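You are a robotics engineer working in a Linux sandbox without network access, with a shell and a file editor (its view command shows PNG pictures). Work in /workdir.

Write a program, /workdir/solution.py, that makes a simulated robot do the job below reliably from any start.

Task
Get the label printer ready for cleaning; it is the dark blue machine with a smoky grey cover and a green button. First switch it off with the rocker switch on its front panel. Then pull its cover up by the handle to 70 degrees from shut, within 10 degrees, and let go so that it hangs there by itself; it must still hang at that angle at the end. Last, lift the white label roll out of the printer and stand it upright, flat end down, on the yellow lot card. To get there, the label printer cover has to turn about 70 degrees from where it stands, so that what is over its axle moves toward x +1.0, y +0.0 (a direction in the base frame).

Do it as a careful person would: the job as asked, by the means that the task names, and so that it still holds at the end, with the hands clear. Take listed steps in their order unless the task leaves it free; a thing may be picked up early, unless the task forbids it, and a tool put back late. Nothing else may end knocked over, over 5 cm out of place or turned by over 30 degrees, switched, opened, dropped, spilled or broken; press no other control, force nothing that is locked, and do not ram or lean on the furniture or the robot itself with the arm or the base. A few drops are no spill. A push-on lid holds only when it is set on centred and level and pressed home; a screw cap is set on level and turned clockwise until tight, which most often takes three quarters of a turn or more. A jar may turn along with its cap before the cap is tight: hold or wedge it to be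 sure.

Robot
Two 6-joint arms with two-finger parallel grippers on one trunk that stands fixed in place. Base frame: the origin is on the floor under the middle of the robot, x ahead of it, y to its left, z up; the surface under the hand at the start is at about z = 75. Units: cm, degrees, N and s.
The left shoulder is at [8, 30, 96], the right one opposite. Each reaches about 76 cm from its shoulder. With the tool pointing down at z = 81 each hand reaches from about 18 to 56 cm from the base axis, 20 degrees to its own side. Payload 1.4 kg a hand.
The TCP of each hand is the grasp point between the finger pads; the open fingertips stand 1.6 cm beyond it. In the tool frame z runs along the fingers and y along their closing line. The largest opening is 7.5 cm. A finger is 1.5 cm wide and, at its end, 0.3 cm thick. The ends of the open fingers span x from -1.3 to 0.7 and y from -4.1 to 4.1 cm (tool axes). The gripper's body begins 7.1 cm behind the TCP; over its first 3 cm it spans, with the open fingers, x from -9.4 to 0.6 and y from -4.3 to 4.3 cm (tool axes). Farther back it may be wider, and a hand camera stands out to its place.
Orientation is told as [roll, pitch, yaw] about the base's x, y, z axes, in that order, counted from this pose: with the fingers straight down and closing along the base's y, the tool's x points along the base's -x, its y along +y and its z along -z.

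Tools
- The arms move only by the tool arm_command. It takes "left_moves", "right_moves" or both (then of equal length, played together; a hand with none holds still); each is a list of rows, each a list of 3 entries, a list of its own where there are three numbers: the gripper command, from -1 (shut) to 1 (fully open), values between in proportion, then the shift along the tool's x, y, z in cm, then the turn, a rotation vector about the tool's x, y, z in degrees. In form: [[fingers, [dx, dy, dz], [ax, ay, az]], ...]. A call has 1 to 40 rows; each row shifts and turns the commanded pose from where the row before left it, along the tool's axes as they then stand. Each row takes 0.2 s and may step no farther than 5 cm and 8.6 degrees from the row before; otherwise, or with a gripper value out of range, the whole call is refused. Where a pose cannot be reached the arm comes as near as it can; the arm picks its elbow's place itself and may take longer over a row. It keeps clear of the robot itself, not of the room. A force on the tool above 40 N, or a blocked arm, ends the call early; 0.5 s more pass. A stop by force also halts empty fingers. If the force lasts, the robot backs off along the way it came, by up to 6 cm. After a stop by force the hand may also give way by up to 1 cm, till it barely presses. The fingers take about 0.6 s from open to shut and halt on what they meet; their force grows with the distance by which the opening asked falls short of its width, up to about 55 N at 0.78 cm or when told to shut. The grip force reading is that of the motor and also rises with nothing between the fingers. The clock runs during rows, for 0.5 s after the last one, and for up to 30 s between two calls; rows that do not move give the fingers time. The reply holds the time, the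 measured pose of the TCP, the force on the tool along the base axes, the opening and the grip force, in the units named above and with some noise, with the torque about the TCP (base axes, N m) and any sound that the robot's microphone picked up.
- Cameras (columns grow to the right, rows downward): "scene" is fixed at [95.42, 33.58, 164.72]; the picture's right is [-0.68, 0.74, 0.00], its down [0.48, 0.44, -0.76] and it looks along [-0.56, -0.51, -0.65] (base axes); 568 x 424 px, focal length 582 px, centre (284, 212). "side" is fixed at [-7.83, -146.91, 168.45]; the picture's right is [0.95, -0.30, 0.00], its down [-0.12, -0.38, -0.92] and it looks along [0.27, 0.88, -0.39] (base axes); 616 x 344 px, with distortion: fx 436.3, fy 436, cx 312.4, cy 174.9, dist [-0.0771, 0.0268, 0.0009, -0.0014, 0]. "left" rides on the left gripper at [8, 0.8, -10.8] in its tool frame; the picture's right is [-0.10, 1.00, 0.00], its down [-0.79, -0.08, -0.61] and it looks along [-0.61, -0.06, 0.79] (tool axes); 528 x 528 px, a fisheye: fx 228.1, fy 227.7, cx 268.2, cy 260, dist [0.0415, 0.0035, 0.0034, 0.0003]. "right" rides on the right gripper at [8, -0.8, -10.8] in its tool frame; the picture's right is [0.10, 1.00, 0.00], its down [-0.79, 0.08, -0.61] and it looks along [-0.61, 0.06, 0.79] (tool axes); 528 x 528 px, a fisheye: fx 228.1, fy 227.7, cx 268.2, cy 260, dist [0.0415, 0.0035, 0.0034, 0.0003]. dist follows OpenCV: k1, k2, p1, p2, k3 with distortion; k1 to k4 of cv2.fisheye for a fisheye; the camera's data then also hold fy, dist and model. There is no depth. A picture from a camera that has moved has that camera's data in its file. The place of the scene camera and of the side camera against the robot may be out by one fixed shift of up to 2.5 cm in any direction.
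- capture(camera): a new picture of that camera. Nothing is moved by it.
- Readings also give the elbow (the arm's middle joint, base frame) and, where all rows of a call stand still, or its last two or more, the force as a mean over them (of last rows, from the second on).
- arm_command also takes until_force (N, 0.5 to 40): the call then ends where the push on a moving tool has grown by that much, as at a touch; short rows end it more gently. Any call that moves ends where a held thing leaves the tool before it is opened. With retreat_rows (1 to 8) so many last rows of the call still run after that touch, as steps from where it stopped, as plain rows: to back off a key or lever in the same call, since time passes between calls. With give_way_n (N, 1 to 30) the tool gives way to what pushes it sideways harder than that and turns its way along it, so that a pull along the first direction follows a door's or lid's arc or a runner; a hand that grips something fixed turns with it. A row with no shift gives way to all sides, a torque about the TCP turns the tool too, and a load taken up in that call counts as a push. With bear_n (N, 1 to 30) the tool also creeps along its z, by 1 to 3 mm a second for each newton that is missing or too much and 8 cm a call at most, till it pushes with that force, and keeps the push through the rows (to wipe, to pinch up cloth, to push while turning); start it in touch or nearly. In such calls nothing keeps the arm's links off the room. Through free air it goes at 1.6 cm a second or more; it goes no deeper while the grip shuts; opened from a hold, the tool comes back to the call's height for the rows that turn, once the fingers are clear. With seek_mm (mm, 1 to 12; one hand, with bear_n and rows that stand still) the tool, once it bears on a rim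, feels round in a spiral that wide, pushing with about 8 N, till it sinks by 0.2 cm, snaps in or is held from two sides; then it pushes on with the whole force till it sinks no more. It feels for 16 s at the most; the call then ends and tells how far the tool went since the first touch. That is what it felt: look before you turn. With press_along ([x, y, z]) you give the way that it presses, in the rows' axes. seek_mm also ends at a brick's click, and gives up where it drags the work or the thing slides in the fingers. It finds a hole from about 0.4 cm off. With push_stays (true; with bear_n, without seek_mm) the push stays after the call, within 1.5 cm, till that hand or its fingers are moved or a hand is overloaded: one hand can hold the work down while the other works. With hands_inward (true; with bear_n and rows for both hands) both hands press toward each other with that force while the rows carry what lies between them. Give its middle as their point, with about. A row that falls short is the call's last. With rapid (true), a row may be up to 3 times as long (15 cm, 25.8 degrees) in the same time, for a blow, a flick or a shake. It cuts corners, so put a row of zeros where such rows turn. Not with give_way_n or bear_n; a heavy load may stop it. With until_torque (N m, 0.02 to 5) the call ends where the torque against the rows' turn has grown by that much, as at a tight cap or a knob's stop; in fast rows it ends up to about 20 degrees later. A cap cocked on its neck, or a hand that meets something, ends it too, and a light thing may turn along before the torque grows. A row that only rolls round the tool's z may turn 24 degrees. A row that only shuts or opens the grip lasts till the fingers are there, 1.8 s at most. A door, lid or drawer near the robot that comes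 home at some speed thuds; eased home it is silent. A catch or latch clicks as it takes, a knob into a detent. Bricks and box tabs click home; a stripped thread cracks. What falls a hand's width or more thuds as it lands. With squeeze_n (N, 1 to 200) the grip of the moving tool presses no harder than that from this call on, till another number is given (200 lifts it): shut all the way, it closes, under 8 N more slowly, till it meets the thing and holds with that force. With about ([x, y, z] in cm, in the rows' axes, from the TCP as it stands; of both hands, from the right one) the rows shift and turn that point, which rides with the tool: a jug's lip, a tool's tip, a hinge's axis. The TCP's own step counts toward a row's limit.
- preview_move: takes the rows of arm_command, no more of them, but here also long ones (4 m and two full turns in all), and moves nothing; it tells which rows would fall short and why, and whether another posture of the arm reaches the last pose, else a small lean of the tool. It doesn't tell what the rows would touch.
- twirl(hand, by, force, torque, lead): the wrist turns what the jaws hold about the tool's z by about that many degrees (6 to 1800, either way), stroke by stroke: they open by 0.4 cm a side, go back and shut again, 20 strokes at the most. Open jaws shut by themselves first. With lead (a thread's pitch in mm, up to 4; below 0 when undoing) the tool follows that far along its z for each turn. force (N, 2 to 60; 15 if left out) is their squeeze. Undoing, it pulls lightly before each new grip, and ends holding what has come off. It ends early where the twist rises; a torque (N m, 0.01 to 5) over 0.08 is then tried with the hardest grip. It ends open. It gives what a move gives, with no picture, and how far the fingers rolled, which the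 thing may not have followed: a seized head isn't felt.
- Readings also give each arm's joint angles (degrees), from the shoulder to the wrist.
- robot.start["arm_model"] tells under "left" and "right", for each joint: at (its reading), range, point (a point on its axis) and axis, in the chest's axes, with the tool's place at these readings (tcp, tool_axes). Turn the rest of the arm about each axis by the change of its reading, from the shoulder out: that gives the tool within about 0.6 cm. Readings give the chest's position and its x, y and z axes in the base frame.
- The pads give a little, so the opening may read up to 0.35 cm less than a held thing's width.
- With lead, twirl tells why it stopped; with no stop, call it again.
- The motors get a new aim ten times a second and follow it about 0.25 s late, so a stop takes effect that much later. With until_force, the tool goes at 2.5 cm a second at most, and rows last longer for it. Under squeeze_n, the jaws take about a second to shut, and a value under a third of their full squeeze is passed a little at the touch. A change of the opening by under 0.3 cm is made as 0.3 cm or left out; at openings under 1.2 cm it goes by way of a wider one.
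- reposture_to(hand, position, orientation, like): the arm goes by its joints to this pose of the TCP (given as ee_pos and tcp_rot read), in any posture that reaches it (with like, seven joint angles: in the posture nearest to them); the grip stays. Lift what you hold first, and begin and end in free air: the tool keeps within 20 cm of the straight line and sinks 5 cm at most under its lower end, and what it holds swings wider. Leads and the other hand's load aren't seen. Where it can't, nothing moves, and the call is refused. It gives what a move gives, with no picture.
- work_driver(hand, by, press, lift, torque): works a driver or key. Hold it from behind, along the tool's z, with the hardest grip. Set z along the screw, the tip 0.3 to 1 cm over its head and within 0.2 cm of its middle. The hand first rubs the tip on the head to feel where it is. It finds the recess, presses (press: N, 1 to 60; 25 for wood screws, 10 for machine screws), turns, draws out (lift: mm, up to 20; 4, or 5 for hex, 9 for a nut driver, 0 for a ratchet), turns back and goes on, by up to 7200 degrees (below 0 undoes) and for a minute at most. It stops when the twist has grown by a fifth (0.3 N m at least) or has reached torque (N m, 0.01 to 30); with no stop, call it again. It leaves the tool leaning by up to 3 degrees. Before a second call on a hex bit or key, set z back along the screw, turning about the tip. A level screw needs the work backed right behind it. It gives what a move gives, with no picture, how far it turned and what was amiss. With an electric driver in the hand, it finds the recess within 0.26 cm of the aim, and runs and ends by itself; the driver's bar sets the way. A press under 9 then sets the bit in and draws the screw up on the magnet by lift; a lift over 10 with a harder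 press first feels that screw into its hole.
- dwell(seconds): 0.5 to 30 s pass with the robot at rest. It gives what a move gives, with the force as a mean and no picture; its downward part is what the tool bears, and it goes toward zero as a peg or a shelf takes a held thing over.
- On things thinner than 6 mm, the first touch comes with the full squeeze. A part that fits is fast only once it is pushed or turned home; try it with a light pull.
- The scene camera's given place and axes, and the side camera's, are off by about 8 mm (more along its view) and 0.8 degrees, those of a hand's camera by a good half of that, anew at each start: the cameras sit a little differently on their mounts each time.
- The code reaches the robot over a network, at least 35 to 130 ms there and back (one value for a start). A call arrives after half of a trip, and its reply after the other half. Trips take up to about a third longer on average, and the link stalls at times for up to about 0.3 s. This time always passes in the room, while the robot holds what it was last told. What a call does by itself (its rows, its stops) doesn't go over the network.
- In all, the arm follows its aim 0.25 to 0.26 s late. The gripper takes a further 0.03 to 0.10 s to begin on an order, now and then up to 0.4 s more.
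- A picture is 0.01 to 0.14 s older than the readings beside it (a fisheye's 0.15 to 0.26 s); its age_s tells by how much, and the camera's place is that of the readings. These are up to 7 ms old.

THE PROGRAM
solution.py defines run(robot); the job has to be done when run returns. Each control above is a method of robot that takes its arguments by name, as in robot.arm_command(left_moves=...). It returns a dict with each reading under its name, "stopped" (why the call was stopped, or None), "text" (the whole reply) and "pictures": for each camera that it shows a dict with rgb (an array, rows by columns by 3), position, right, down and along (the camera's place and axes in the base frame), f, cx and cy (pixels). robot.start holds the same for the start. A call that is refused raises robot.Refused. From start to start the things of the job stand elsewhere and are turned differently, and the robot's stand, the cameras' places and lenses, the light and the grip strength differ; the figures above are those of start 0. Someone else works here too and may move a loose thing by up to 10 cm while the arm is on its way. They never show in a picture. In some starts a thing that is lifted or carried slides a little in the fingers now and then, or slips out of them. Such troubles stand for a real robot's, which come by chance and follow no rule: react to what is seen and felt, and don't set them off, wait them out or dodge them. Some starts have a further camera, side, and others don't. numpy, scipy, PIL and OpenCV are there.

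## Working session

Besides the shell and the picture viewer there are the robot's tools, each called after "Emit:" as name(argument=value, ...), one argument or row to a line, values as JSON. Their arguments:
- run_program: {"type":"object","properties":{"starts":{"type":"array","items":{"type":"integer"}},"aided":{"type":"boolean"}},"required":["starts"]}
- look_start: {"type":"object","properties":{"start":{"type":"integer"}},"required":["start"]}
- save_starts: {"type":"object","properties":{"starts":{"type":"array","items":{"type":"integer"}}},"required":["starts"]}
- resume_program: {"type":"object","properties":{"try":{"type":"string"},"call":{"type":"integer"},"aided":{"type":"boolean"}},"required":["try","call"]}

Start 0 reads:
clock: 0.0
left_ee_pos: [39.82, 30.07, 88.54]
left_tcp_rot: [0.3, -0.2, -0.3]
left_wrist_force: [-0.4, -0.4, 0.7]
left_ft_torque: [0.0, 0.02, -0.01]
left_gripper_width: 7.49
left_gripper_force: 0.0
left_joint angles: [0.1, 26.7, 0.0, 93.2, 59.9, 90.3, -0.3]
left_elbow: [19.91, 30.01, 119.6]
right_ee_pos: [39.66, -29.67, 88.42]
right_tcp_rot: [0.4, 0.2, 0.7]
right_wrist_force: [-0.1, 0.7, -0.8]
right_ft_torque: [0.04, -0.02, 0.0]
right_gripper_width: 7.49
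right_gripper_force: 0.0
right_joint angles: [0.4, 26.9, 0.0, 93.3, 60.0, 89.6, -0.3]
right_elbow: [19.89, -29.91, 119.6]
chest position: [0.01, 0.01, 96.01]
chest axes: [[1.0, 0.0, 0.0], [0.0, 1.0, 0.0], [0.0, 0.0, 1.0]]
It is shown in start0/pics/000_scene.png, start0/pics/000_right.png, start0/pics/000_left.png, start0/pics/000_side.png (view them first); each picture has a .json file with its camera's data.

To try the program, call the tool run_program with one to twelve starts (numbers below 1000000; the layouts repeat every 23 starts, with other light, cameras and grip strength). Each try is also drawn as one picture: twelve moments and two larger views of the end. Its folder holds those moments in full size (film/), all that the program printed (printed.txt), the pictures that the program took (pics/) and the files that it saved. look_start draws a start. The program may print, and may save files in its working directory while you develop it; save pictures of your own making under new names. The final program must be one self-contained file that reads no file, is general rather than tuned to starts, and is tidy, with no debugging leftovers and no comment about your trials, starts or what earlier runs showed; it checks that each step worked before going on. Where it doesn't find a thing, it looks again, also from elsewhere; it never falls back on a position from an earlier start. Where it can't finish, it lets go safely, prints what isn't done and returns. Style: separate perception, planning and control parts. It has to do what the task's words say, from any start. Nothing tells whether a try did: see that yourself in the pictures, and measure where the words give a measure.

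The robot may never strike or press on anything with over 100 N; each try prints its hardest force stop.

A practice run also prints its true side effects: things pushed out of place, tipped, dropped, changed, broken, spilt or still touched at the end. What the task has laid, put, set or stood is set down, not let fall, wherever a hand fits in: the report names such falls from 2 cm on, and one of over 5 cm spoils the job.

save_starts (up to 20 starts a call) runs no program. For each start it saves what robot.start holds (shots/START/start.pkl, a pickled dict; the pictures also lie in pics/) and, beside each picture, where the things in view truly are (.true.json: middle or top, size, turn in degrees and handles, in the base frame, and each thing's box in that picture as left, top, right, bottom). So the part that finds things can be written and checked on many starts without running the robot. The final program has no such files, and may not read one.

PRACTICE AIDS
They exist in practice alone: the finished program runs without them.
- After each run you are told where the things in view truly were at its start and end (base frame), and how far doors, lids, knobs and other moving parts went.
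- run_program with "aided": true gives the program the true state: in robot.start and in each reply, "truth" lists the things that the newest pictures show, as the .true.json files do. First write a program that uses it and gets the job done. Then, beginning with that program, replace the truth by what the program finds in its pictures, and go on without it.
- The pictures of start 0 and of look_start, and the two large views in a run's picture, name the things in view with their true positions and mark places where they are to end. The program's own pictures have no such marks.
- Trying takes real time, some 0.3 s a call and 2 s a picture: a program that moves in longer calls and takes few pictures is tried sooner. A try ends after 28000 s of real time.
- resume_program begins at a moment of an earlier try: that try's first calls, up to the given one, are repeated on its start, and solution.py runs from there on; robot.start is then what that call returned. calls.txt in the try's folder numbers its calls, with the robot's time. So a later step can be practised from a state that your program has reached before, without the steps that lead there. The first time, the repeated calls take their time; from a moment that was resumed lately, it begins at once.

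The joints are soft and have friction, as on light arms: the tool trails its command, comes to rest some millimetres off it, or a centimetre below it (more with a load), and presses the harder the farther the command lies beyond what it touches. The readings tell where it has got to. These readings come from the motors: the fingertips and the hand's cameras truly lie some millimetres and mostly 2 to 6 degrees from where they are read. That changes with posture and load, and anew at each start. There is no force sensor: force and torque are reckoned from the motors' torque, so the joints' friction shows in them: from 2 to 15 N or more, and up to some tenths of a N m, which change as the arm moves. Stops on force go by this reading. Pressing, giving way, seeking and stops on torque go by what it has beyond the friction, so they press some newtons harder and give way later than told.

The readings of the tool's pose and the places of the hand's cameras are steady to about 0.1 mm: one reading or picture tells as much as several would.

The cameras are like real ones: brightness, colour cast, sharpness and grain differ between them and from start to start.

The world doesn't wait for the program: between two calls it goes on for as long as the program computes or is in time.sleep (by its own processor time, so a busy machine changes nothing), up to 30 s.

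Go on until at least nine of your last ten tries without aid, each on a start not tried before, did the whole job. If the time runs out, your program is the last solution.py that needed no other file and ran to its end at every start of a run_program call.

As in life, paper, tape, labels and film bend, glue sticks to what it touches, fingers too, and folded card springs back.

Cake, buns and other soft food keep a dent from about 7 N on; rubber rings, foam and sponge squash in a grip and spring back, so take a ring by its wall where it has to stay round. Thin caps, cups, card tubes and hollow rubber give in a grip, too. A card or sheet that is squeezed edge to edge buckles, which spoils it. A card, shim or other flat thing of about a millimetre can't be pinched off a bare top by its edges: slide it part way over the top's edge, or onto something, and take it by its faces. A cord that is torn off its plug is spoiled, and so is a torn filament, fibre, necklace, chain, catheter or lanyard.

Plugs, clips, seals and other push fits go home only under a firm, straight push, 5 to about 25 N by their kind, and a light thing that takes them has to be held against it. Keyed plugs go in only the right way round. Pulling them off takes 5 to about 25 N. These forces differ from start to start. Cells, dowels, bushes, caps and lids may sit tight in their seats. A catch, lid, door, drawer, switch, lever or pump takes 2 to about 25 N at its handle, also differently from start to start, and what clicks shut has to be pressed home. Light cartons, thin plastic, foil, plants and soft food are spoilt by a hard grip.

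```bash
cd /workdir; ls -laR . | head -60; cat start0/pics/*.json; nproc; free -g; python3 -c "import cv2, numpy, scipy; print(cv2.__version__, numpy.__version__, scipy.__version__)"; pip list 2>/dev/null
```

```text
.:
total 16
drwxr-xr-x  4 agent agent 4096 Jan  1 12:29 .
drwxr-xr-x 22 root  root  4096 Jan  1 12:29 ..
drwxr-xr-x  2 agent agent 4096 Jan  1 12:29 pics
drwxr-xr-x  3 agent agent 4096 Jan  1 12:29 start0

./pics:
total 8
drwxr-xr-x 2 agent agent 4096 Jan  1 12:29 .
drwxr-xr-x 4 agent agent 4096 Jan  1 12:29 ..

./start0:
total 12
drwxr-xr-x 3 agent agent 4096 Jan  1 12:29 .
drwxr-xr-x 4 agent agent 4096 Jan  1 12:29 ..
drwxr-xr-x 2 agent agent 4096 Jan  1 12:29 pics

./start0/pics:
total 1504
drwxr-xr-x 2 agent agent   4096 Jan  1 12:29 .
drwxr-xr-x 3 agent agent   4096 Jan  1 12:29 ..
-rw-r--r-- 1 agent agent    271 Jan  1  1970 000_left.json
-rw-r--r-- 1 agent agent 366998 Jan  1  1970 000_left.png
-rw-r--r-- 1 agent agent    270 Jan  1  1970 000_right.json
-rw-r--r-- 1 agent agent 364086 Jan  1  1970 000_right.png
-rw-r--r-- 1 agent agent    196 Jan  1  1970 000_scene.json
-rw-r--r-- 1 agent agent 430982 Jan  1  1970 000_scene.png
-rw-r--r-- 1 agent agent    276 Jan  1  1970 000_side.json
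-rw-r--r-- 1 agent agent 344741 Jan  1  1970 000_side.png
{"position": [31.69, 30.74, 99.29], "right": [0.1033, 0.9946, 0.0067], "down": [0.7837, -0.0855, 0.6153], "along": [0.6126, -0.0582, -0.7883], "f": 228.1, "cx": 268.2, "cy": 260.0, "fy": 227.7, "dist": [0.0415, 0.0035, 0.0034, 0.0003], "model": "fisheye", "age_s": 0.228}{"position": [31.72, -30.57, 99.23], "right": [-0.1104, 0.9938, 0.0075], "down": [0.7876, 0.0829, 0.6106], "along": [0.6062, 0.0733, -0.7919], "f": 228.1, "cx": 268.2, "cy": 260.0, "fy": 227.7, "dist": [0.0415, 0.0035, 0.0034, 0.0003], "model": "fisheye", "age_s": 0.25}{"position": [95.42, 33.58, 164.72], "right": [-0.6753, 0.7375, 0.0], "down": [0.4781, 0.4378, -0.7614], "along": [-0.5616, -0.5142, -0.6483], "f": 582.5, "cx": 284.0, "cy": 212.0, "age_s": 0.024}{"position": [-7.83, -146.91, 168.45], "right": [0.9547, -0.2975, 0.0], "down": [-0.1175, -0.377, -0.9187], "along": [0.2733, 0.8771, -0.3949], "f": 436.3, "cx": 312.4, "cy": 174.9, "fy": 436.0, "dist": [-0.0771, 0.0268, 0.0009, -0.0014, 0], "model": "radial", "age_s": 0.026}2
               total        used        free      shared  buff/cache   available
Mem:               3           0           3           0           0           3
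Swap:              0           0           0
4.12.0 2.3.5 1.16.1
```

View /workdir/start0/pics/000_scene.png

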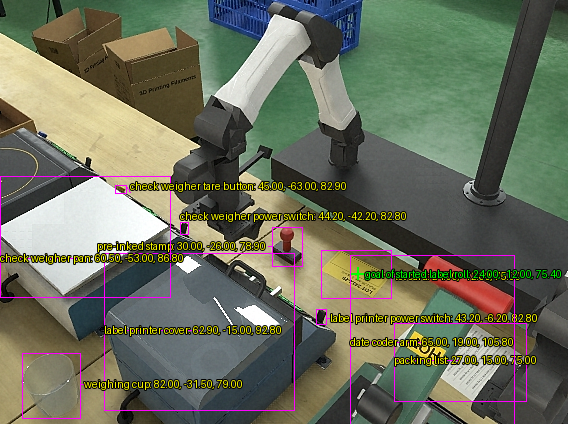

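View /workdir/start0/pics/000_right.png

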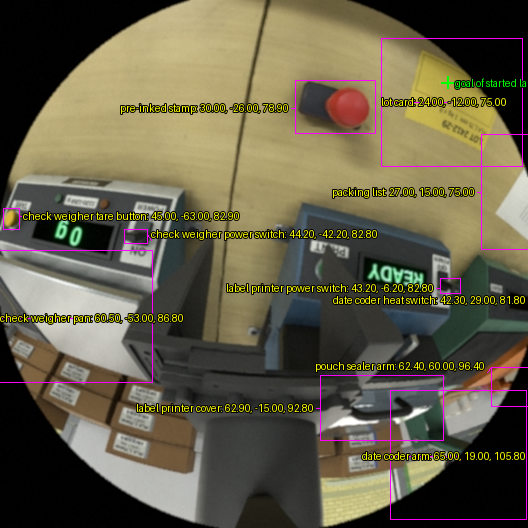

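View /workdir/start0/pics/000_left.png

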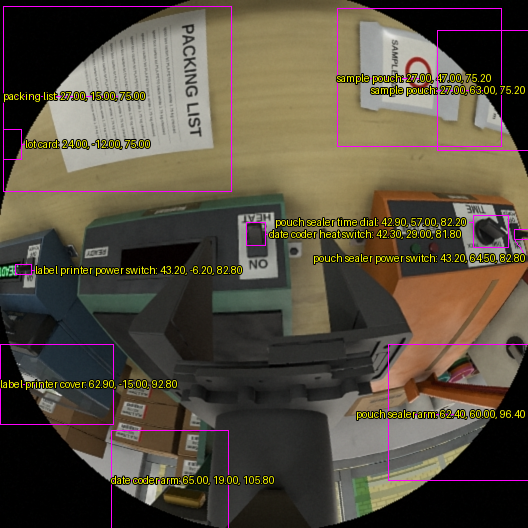

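View /workdir/start0/pics/000_side.png

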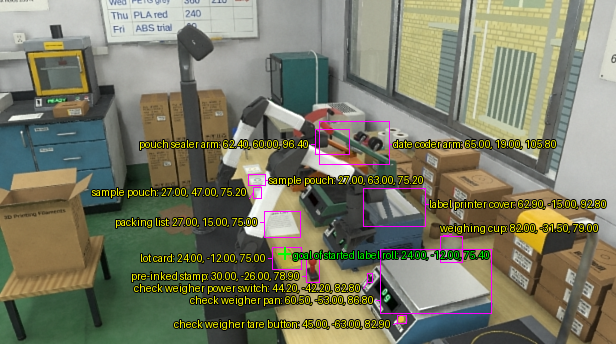

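Emit:
save_starts(
  starts=[0,1,2,3,4,5,6,7,8,9,10,11,12,13,14,15,16,17,18,19],
)

```text
shots/0: start.pkl, pics/000_scene.true.json, pics/000_right.true.json, pics/000_left.true.json, pics/000_side.true.json
shots/1: start.pkl, pics/000_scene.true.json, pics/000_right.true.json, pics/000_left.true.json, pics/000_side.true.json
shots/2: start.pkl, pics/000_scene.true.json, pics/000_right.true.json, pics/000_left.true.json, pics/000_side.true.json
shots/3: start.pkl, pics/000_scene.true.json, pics/000_right.true.json, pics/000_left.true.json, pics/000_side.true.json
shots/4: start.pkl, pics/000_scene.true.json, pics/000_right.true.json, pics/000_left.true.json, pics/000_side.true.json
shots/5: start.pkl, pics/000_scene.true.json, pics/000_right.true.json, pics/000_left.true.json, pics/000_side.true.json
shots/6: start.pkl, pics/000_scene.true.json, pics/000_right.true.json, pics/000_left.true.json, pics/000_side.true.json
shots/7: start.pkl, pics/000_scene.true.json, pics/000_right.true.json, pics/000_left.true.json, pics/000_side.true.json
shots/8: start.pkl, pics/000_scene.true.json, pics/000_right.true.json, pics/000_left.true.json, pics/000_side.true.json
shots/9: start.pkl, pics/000_scene.true.json, pics/000_right.true.json, pics/000_left.true.json, pics/000_side.true.json
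shots/10: start.pkl, pics/000_scene.true.json, pics/000_right.true.json, pics/000_left.true.json, pics/000_side.true.json
shots/11: start.pkl, pics/000_scene.true.json, pics/000_right.true.json, pics/000_left.true.json, pics/000_side.true.json
shots/12: start.pkl, pics/000_scene.true.json, pics/000_right.true.json, pics/000_left.true.json, pics/000_side.true.json
shots/13: start.pkl, pics/000_scene.true.json, pics/000_right.true.json, pics/000_left.true.json, pics/000_side.true.json
shots/14: start.pkl, pics/000_scene.true.json, pics/000_right.true.json, pics/000_left.true.json, pics/000_side.true.json
shots/15: start.pkl, pics/000_scene.true.json, pics/000_right.true.json, pics/000_left.true.json, pics/000_side.true.json
shots/16: start.pkl, pics/000_scene.true.json, pics/000_right.true.json, pics/000_left.true.json, pics/000_side.true.json
shots/17: start.pkl, pics/000_scene.true.json, pics/000_right.true.json, pics/000_left.true.json, pics/000_side.true.json
shots/18: start.pkl, pics/000_scene.true.json, pics/000_right.true.json, pics/000_left.true.json, pics/000_side.true.json
shots/19: start.pkl, pics/000_scene.true.json, pics/000_right.true.json, pics/000_left.true.json, pics/000_side.true.json
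```

Emit:
save_starts(
  starts=[20,21,22,23,24,25,26,27,28,29,30,31,32,33,34,35,36,37,38,39],
)

```text
shots/20: start.pkl, pics/000_scene.true.json, pics/000_right.true.json, pics/000_left.true.json, pics/000_side.true.json
shots/21: start.pkl, pics/000_scene.true.json, pics/000_right.true.json, pics/000_left.true.json, pics/000_side.true.json
shots/22: start.pkl, pics/000_scene.true.json, pics/000_right.true.json, pics/000_left.true.json, pics/000_side.true.json
shots/23: start.pkl, pics/000_scene.true.json, pics/000_right.true.json, pics/000_left.true.json, pics/000_side.true.json
shots/24: start.pkl, pics/000_scene.true.json, pics/000_right.true.json, pics/000_left.true.json, pics/000_side.true.json
shots/25: start.pkl, pics/000_scene.true.json, pics/000_right.true.json, pics/000_left.true.json, pics/000_side.true.json
shots/26: start.pkl, pics/000_scene.true.json, pics/000_right.true.json, pics/000_left.true.json, pics/000_side.true.json
shots/27: start.pkl, pics/000_scene.true.json, pics/000_right.true.json, pics/000_left.true.json, pics/000_side.true.json
shots/28: start.pkl, pics/000_scene.true.json, pics/000_right.true.json, pics/000_left.true.json, pics/000_side.true.json
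shots/29: start.pkl, pics/000_scene.true.json, pics/000_right.true.json, pics/000_left.true.json, pics/000_side.true.json
shots/30: start.pkl, pics/000_scene.true.json, pics/000_right.true.json, pics/000_left.true.json, pics/000_side.true.json
shots/31: start.pkl, pics/000_scene.true.json, pics/000_right.true.json, pics/000_left.true.json, pics/000_side.true.json
shots/32: start.pkl, pics/000_scene.true.json, pics/000_right.true.json, pics/000_left.true.json, pics/000_side.true.json
shots/33: start.pkl, pics/000_scene.true.json, pics/000_right.true.json, pics/000_left.true.json, pics/000_side.true.json
shots/34: start.pkl, pics/000_scene.true.json, pics/000_right.true.json, pics/000_left.true.json, pics/000_side.true.json
shots/35: start.pkl, pics/000_scene.true.json, pics/000_right.true.json, pics/000_left.true.json, pics/000_side.true.json
shots/36: start.pkl, pics/000_scene.true.json, pics/000_right.true.json, pics/000_left.true.json, pics/000_side.true.json
shots/37: start.pkl, pics/000_scene.true.json, pics/000_right.true.json, pics/000_left.true.json, pics/000_side.true.json
shots/38: start.pkl, pics/000_scene.true.json, pics/000_right.true.json, pics/000_left.true.json, pics/000_side.true.json
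shots/39: start.pkl, pics/000_scene.true.json, pics/000_right.true.json, pics/000_left.true.json, pics/000_side.true.json
```

```bash
cd /workdir; ls shots/0 shots/0/pics; cat shots/0/pics/000_scene.true.json; echo; python3 -c "
import pickle
s=pickle.load(open('shots/0/start.pkl','rb'))
for k,v in s.items():
    if k=='pictures':
        for c,p in v.items(): print(c,{a:(b.shape if hasattr(b,'shape') and a=='rgb' else b) for a,b in p.items()})
    else: print(k,repr(v))
"
```

```text
shots/0:
pics
start.pkl

shots/0/pics:
000_left.json
000_left.png
000_left.true.json
000_right.json
000_right.png
000_right.true.json
000_scene.json
000_scene.png
000_scene.true.json
000_side.json
000_side.png
000_side.true.json
{"time_s": 0.0, "things": [{"name": "label printer power switch", "centre": [43.2, -6.2, 82.8], "handles": [[42.9, -6.2, 83.4]], "moves": "turns", "axis": [0.0, 1.0, 0.0], "pivot": [43.8, -6.2, 81.4], "now": 50.0, "shut_open": [0.0, 50.0], "box": [316, 309, 326, 324]}, {"name": "label printer cover", "centre": [62.9, -15.0, 92.8], "handles": [[51.4, -15.0, 94.9]], "moves": "turns", "axis": [0.0, 1.0, 0.0], "pivot": [73.2, -15.0, 91.7], "now": -0.0, "shut_open": [0.0, 100.0], "box": [104, 253, 294, 410]}, {"name": "lot card", "centre": [24.0, -12.0, 75.0], "size": [12.7, 7.6, 0.1], "yaw": -85.0, "tilt": 0, "foot_top_z": [75.0, 75.1], "box": [321, 250, 391, 298]}, {"name": "date coder heat switch", "centre": [42.3, 29.0, 81.8], "handles": [[41.7, 29.0, 82.0]], "moves": "turns", "axis": [0.0, 1.0, 0.0], "pivot": [43.8, 29.0, 81.4], "now": -0.0, "shut_open": [0.0, 50.0]}, {"name": "check weigher power switch", "centre": [44.2, -42.2, 82.8], "handles": [[43.9, -42.2, 83.4]], "moves": "turns", "axis": [0.0, 1.0, 0.0], "pivot": [44.8, -42.2, 81.4], "now": 50.0, "shut_open":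 [0.0, 50.0], "box": [180, 222, 188, 234]}, {"name": "pre-inked stamp", "centre": [30.0, -26.0, 78.9], "size": [6.2, 3.2, 7.8], "yaw": -90.0, "tilt": 0, "foot_top_z": [75.0, 82.8], "handles": [[30.0, -26.0, 81.0]], "box": [272, 227, 302, 266]}, {"name": "packing list", "centre": [27.0, 15.0, 75.0], "corners": [[35.1, 25.0, 75.0], [20.4, 26.0, 75.0], [18.9, 5.0, 75.0], [33.6, 4.0, 75.0]], "top_z": 75.2, "own_corners": [[18.9, 5.0, 75.0], [33.6, 4.0, 75.0], [35.1, 25.0, 75.0], [20.4, 26.0, 75.0]], "lies_open": 1.0, "box": [394, 323, 526, 401]}, {"name": "sample pouch", "centre": [27.0, 47.0, 75.2], "corners": [[31.5, 40.5, 75.5], [31.5, 53.5, 75.5], [22.5, 53.5, 75.5], [22.5, 40.5, 75.5]], "top_z": 75.5}, {"name": "pouch sealer time dial", "centre": [42.9, 57.0, 82.2], "handles": [[42.3, 57.0, 82.7]], "moves": "turns", "axis": [0.77, 0.0, -0.64], "pivot": [43.8, 57.0, 81.4], "now": 0.0, "shut_open": [0.0, 120.0]}, {"name": "check weigher pan", "centre": [60.5, -53.0, 86.8], "moves": "slides", "axis": [0.0, 0.0, -1.0], "now": -0.0, "shut_open": [-0.3, 1.1], "box": [0, 176, 170, 297]}, {"name": "date coder arm", "centre": [65.0, 19.0, 105.8], "handles": [[49.9, 19.0, 114.8]], "moves": "turns", "axis": [0.0, -1.0, 0.0], "pivot": [79.3, 19.0, 96.2], "now": -0.0, "shut_open": [0.0, 34.0], "box": [350, 255, 514, 424]}, {"name": "check weigher tare button", "centre": [45.0, -63.0, 82.9], "handles": [[44.6, -63.0, 83.2]], "moves": "slides", "axis": [0.77, 0.0, -0.64], "now": -0.0, "shut_open": [0.0, 0.5], "box": [115, 185, 126, 193]}, {"name": "pouch sealer power switch", "centre": [43.2, 64.5, 82.8], "handles": [[42.9, 64.5, 83.4]], "moves": "turns", "axis": [0.0, 1.0, 0.0], "pivot": [43.8, 64.5, 81.4], "now": 50.0, "shut_open": [0.0, 50.0]}, {"name": "sample pouch", "centre": [27.0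, 63.0, 75.2], "corners": [[31.5, 56.5, 75.5], [31.5, 69.5, 75.5], [22.5, 69.5, 75.5], [22.5, 56.5, 75.5]], "top_z": 75.5}, {"name": "pouch sealer arm", "centre": [62.4, 60.0, 96.4], "handles": [[54.3, 60.0, 104.2]], "moves": "turns", "axis": [0.0, -1.0, 0.0], "pivot": [78.5, 60.0, 87.2], "now": -0.0, "shut_open": [0.0, 32.0]}, {"name": "weighing cup", "centre": [82.0, -31.5, 79.0], "size": [8.0, 7.8, 8.0], "yaw": -90.0, "tilt": 0, "foot_top_z": [75.0, 83.0], "box": [22, 353, 80, 418]}]}
stopped None
text 'clock: 0.0\nleft_ee_pos: [39.82, 30.07, 88.54]\nleft_tcp_rot: [0.3, -0.2, -0.3]\nleft_wrist_force: [-0.4, -0.4, 0.7]\nleft_ft_torque: [0.0, 0.02, -0.01]\nleft_gripper_width: 7.49\nleft_gripper_force: 0.0\nleft_joint angles: [0.1, 26.7, 0.0, 93.2, 59.9, 90.3, -0.3]\nleft_elbow: [19.91, 30.01, 119.6]\nright_ee_pos: [39.66, -29.67, 88.42]\nright_tcp_rot: [0.4, 0.2, 0.7]\nright_wrist_force: [-0.1, 0.7, -0.8]\nright_ft_torque: [0.04, -0.02, 0.0]\nright_gripper_width: 7.49\nright_gripper_force: 0.0\nright_joint angles: [0.4, 26.9, 0.0, 93.3, 60.0, 89.6, -0.3]\nright_elbow: [19.89, -29.91, 119.6]\nchest position: [0.01, 0.01, 96.01]\nchest axes: [[1.0, 0.0, 0.0], [0.0, 1.0, 0.0], [0.0, 0.0, 1.0]]'
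clock 0.0
left_ee_pos [39.82, 30.07, 88.54]
left_tcp_rot [0.3, -0.2, -0.3]
left_wrist_force [-0.4, -0.4, 0.7]
left_ft_torque [0.0, 0.02, -0.01]
left_gripper_width 7.49
left_gripper_force 0.0
left_joint angles [0.1, 26.7, 0.0, 93.2, 59.9, 90.3, -0.3]
left_elbow [19.91, 30.01, 119.6]
right_ee_pos [39.66, -29.67, 88.42]
right_tcp_rot [0.4, 0.2, 0.7]
right_wrist_force [-0.1, 0.7, -0.8]
right_ft_torque [0.04, -0.02, 0.0]
right_gripper_width 7.49
right_gripper_force 0.0
right_joint angles [0.4, 26.9, 0.0, 93.3, 60.0, 89.6, -0.3]
right_elbow [19.89, -29.91, 119.6]
chest position [0.01, 0.01, 96.01]
chest axes [[1.0, 0.0, 0.0], [0.0, 1.0, 0.0], [0.0, 0.0, 1.0]]
scene {'position': array([ 95.42,  33.58, 164.72]), 'right': array([-0.6753,  0.7375,  0.    ]), 'down': array([ 0.4781,  0.4378, -0.7614]), 'along': array([-0.5616, -0.5142, -0.6483]), 'f': 582.5, 'cx': 284.0, 'cy': 212.0, 'age_s': 0.024, 'rgb': (424, 568, 3)}
right {'position': array([ 31.72, -30.57,  99.23]), 'right': array([-0.1104,  0.9938,  0.0075]), 'down': array([0.7876, 0.0829, 0.6106]), 'along': array([ 0.6062,  0.0733, -0.7919]), 'f': 228.1, 'cx': 268.2, 'cy': 260.0, 'fy': 227.7, 'dist': array([0.0415, 0.0035, 0.0034, 0.0003]), 'model': 'fisheye', 'age_s': 0.25, 'rgb': (528, 528, 3)}
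left {'position': array([31.69, 30.74, 99.29]), 'right': array([0.1033, 0.9946, 0.0067]), 'down': array([ 0.7837, -0.0855,  0.6153]), 'along': array([ 0.6126, -0.0582, -0.7883]), 'f': 228.1, 'cx': 268.2, 'cy': 260.0, 'fy': 227.7, 'dist': array([0.0415, 0.0035, 0.0034, 0.0003]), 'model': 'fisheye', 'age_s': 0.228, 'rgb': (528, 528, 3)}
side {'position': array([  -7.83, -146.91,  168.45]), 'right': array([ 0.9547, -0.2975,  0.    ]), 'down': array([-0.1175, -0.377 , -0.9187]), 'along': array([ 0.2733,  0.8771, -0.3949]), 'f': 436.3, 'cx': 312.4, 'cy': 174.9, 'fy': 436.0, 'dist': array([-0.0771,  0.0268,  0.0009, -0.0014,  0.    ]), 'model': 'radial', 'age_s': 0.026, 'rgb': (344, 616, 3)}
arm_model {'left': {'at': [0.05, 26.68, 0.0, 93.22, 59.85, 90.31, -0.29], 'range': [[-148.0, 173.0], [-88.0, 118.0], [0.0, 0.0], [2.0, 175.0], [-88.0, 88.0], [2.0, 178.0], [-118.0, 118.0]], 'point': [[6.0, 30.0, -4.09], [8.0, 30.0, 0.0], [8.0, 30.0, 0.0], [19.85, 29.98, 23.59], [44.08, 29.96, 16.58], [48.06, 29.96, 9.19], [44.13, 29.98, 5.65]], 'axis': [[0.0, 0.0, -1.0], [0.001, 1.0, 0.0], [0.0, 0.0, 0.0], [0.001, 1.0, 0.0], [0.001, 1.0, 0.0], [1.0, -0.001, 0.0043], [-0.0043, -0.0053, 1.0]], 'slides': [False, False, False, False, False, False, False], 'tcp': [39.79, 30.08, -7.47], 'tool_axes': [[-1.0, 0.0061, -0.0042], [0.006, 1.0, 0.0054], [0.0043, 0.0053, -1.0]]}, 'right': {'at': [0.42, 26.86, 0.0, 93.3, 60.03, 89.62, -0.31], 'range': [[-148.0, 173.0], [-88.0, 118.0], [0.0, 0.0], [2.0, 175.0], [-88.0, 88.0], [2.0, 178.0], [-118.0, 118.0]], 'point': [[6.0, -30.0, -4.09], [8.0, -29.98, 0.0], [8.0, -29.98, 0.0], [19.93, -29.9, 23.55], [44.12, -29.72, 16.43], [48.05, -29.69, 9.02], [44.09, -29.7, 5.5]], 'axis': [[0.0, 0.0, 1.0], [-0.0073, 1.0, 0.0], [0.0, 0.0, 0.0], [-0.0073, 1.0, 0.0], [-0.0073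, 1.0, 0.0], [-1.0, -0.0073, 0.0032], [-0.0033, 0.0065, -1.0]], 'slides': [False, False, False, False, False, False, False], 'tcp': [39.65, -29.67, -7.58], 'tool_axes': [[-0.9999, -0.0126, 0.0032], [-0.0126, 0.9999, 0.0066], [-0.0033, 0.0065, -1.0]]}}
```

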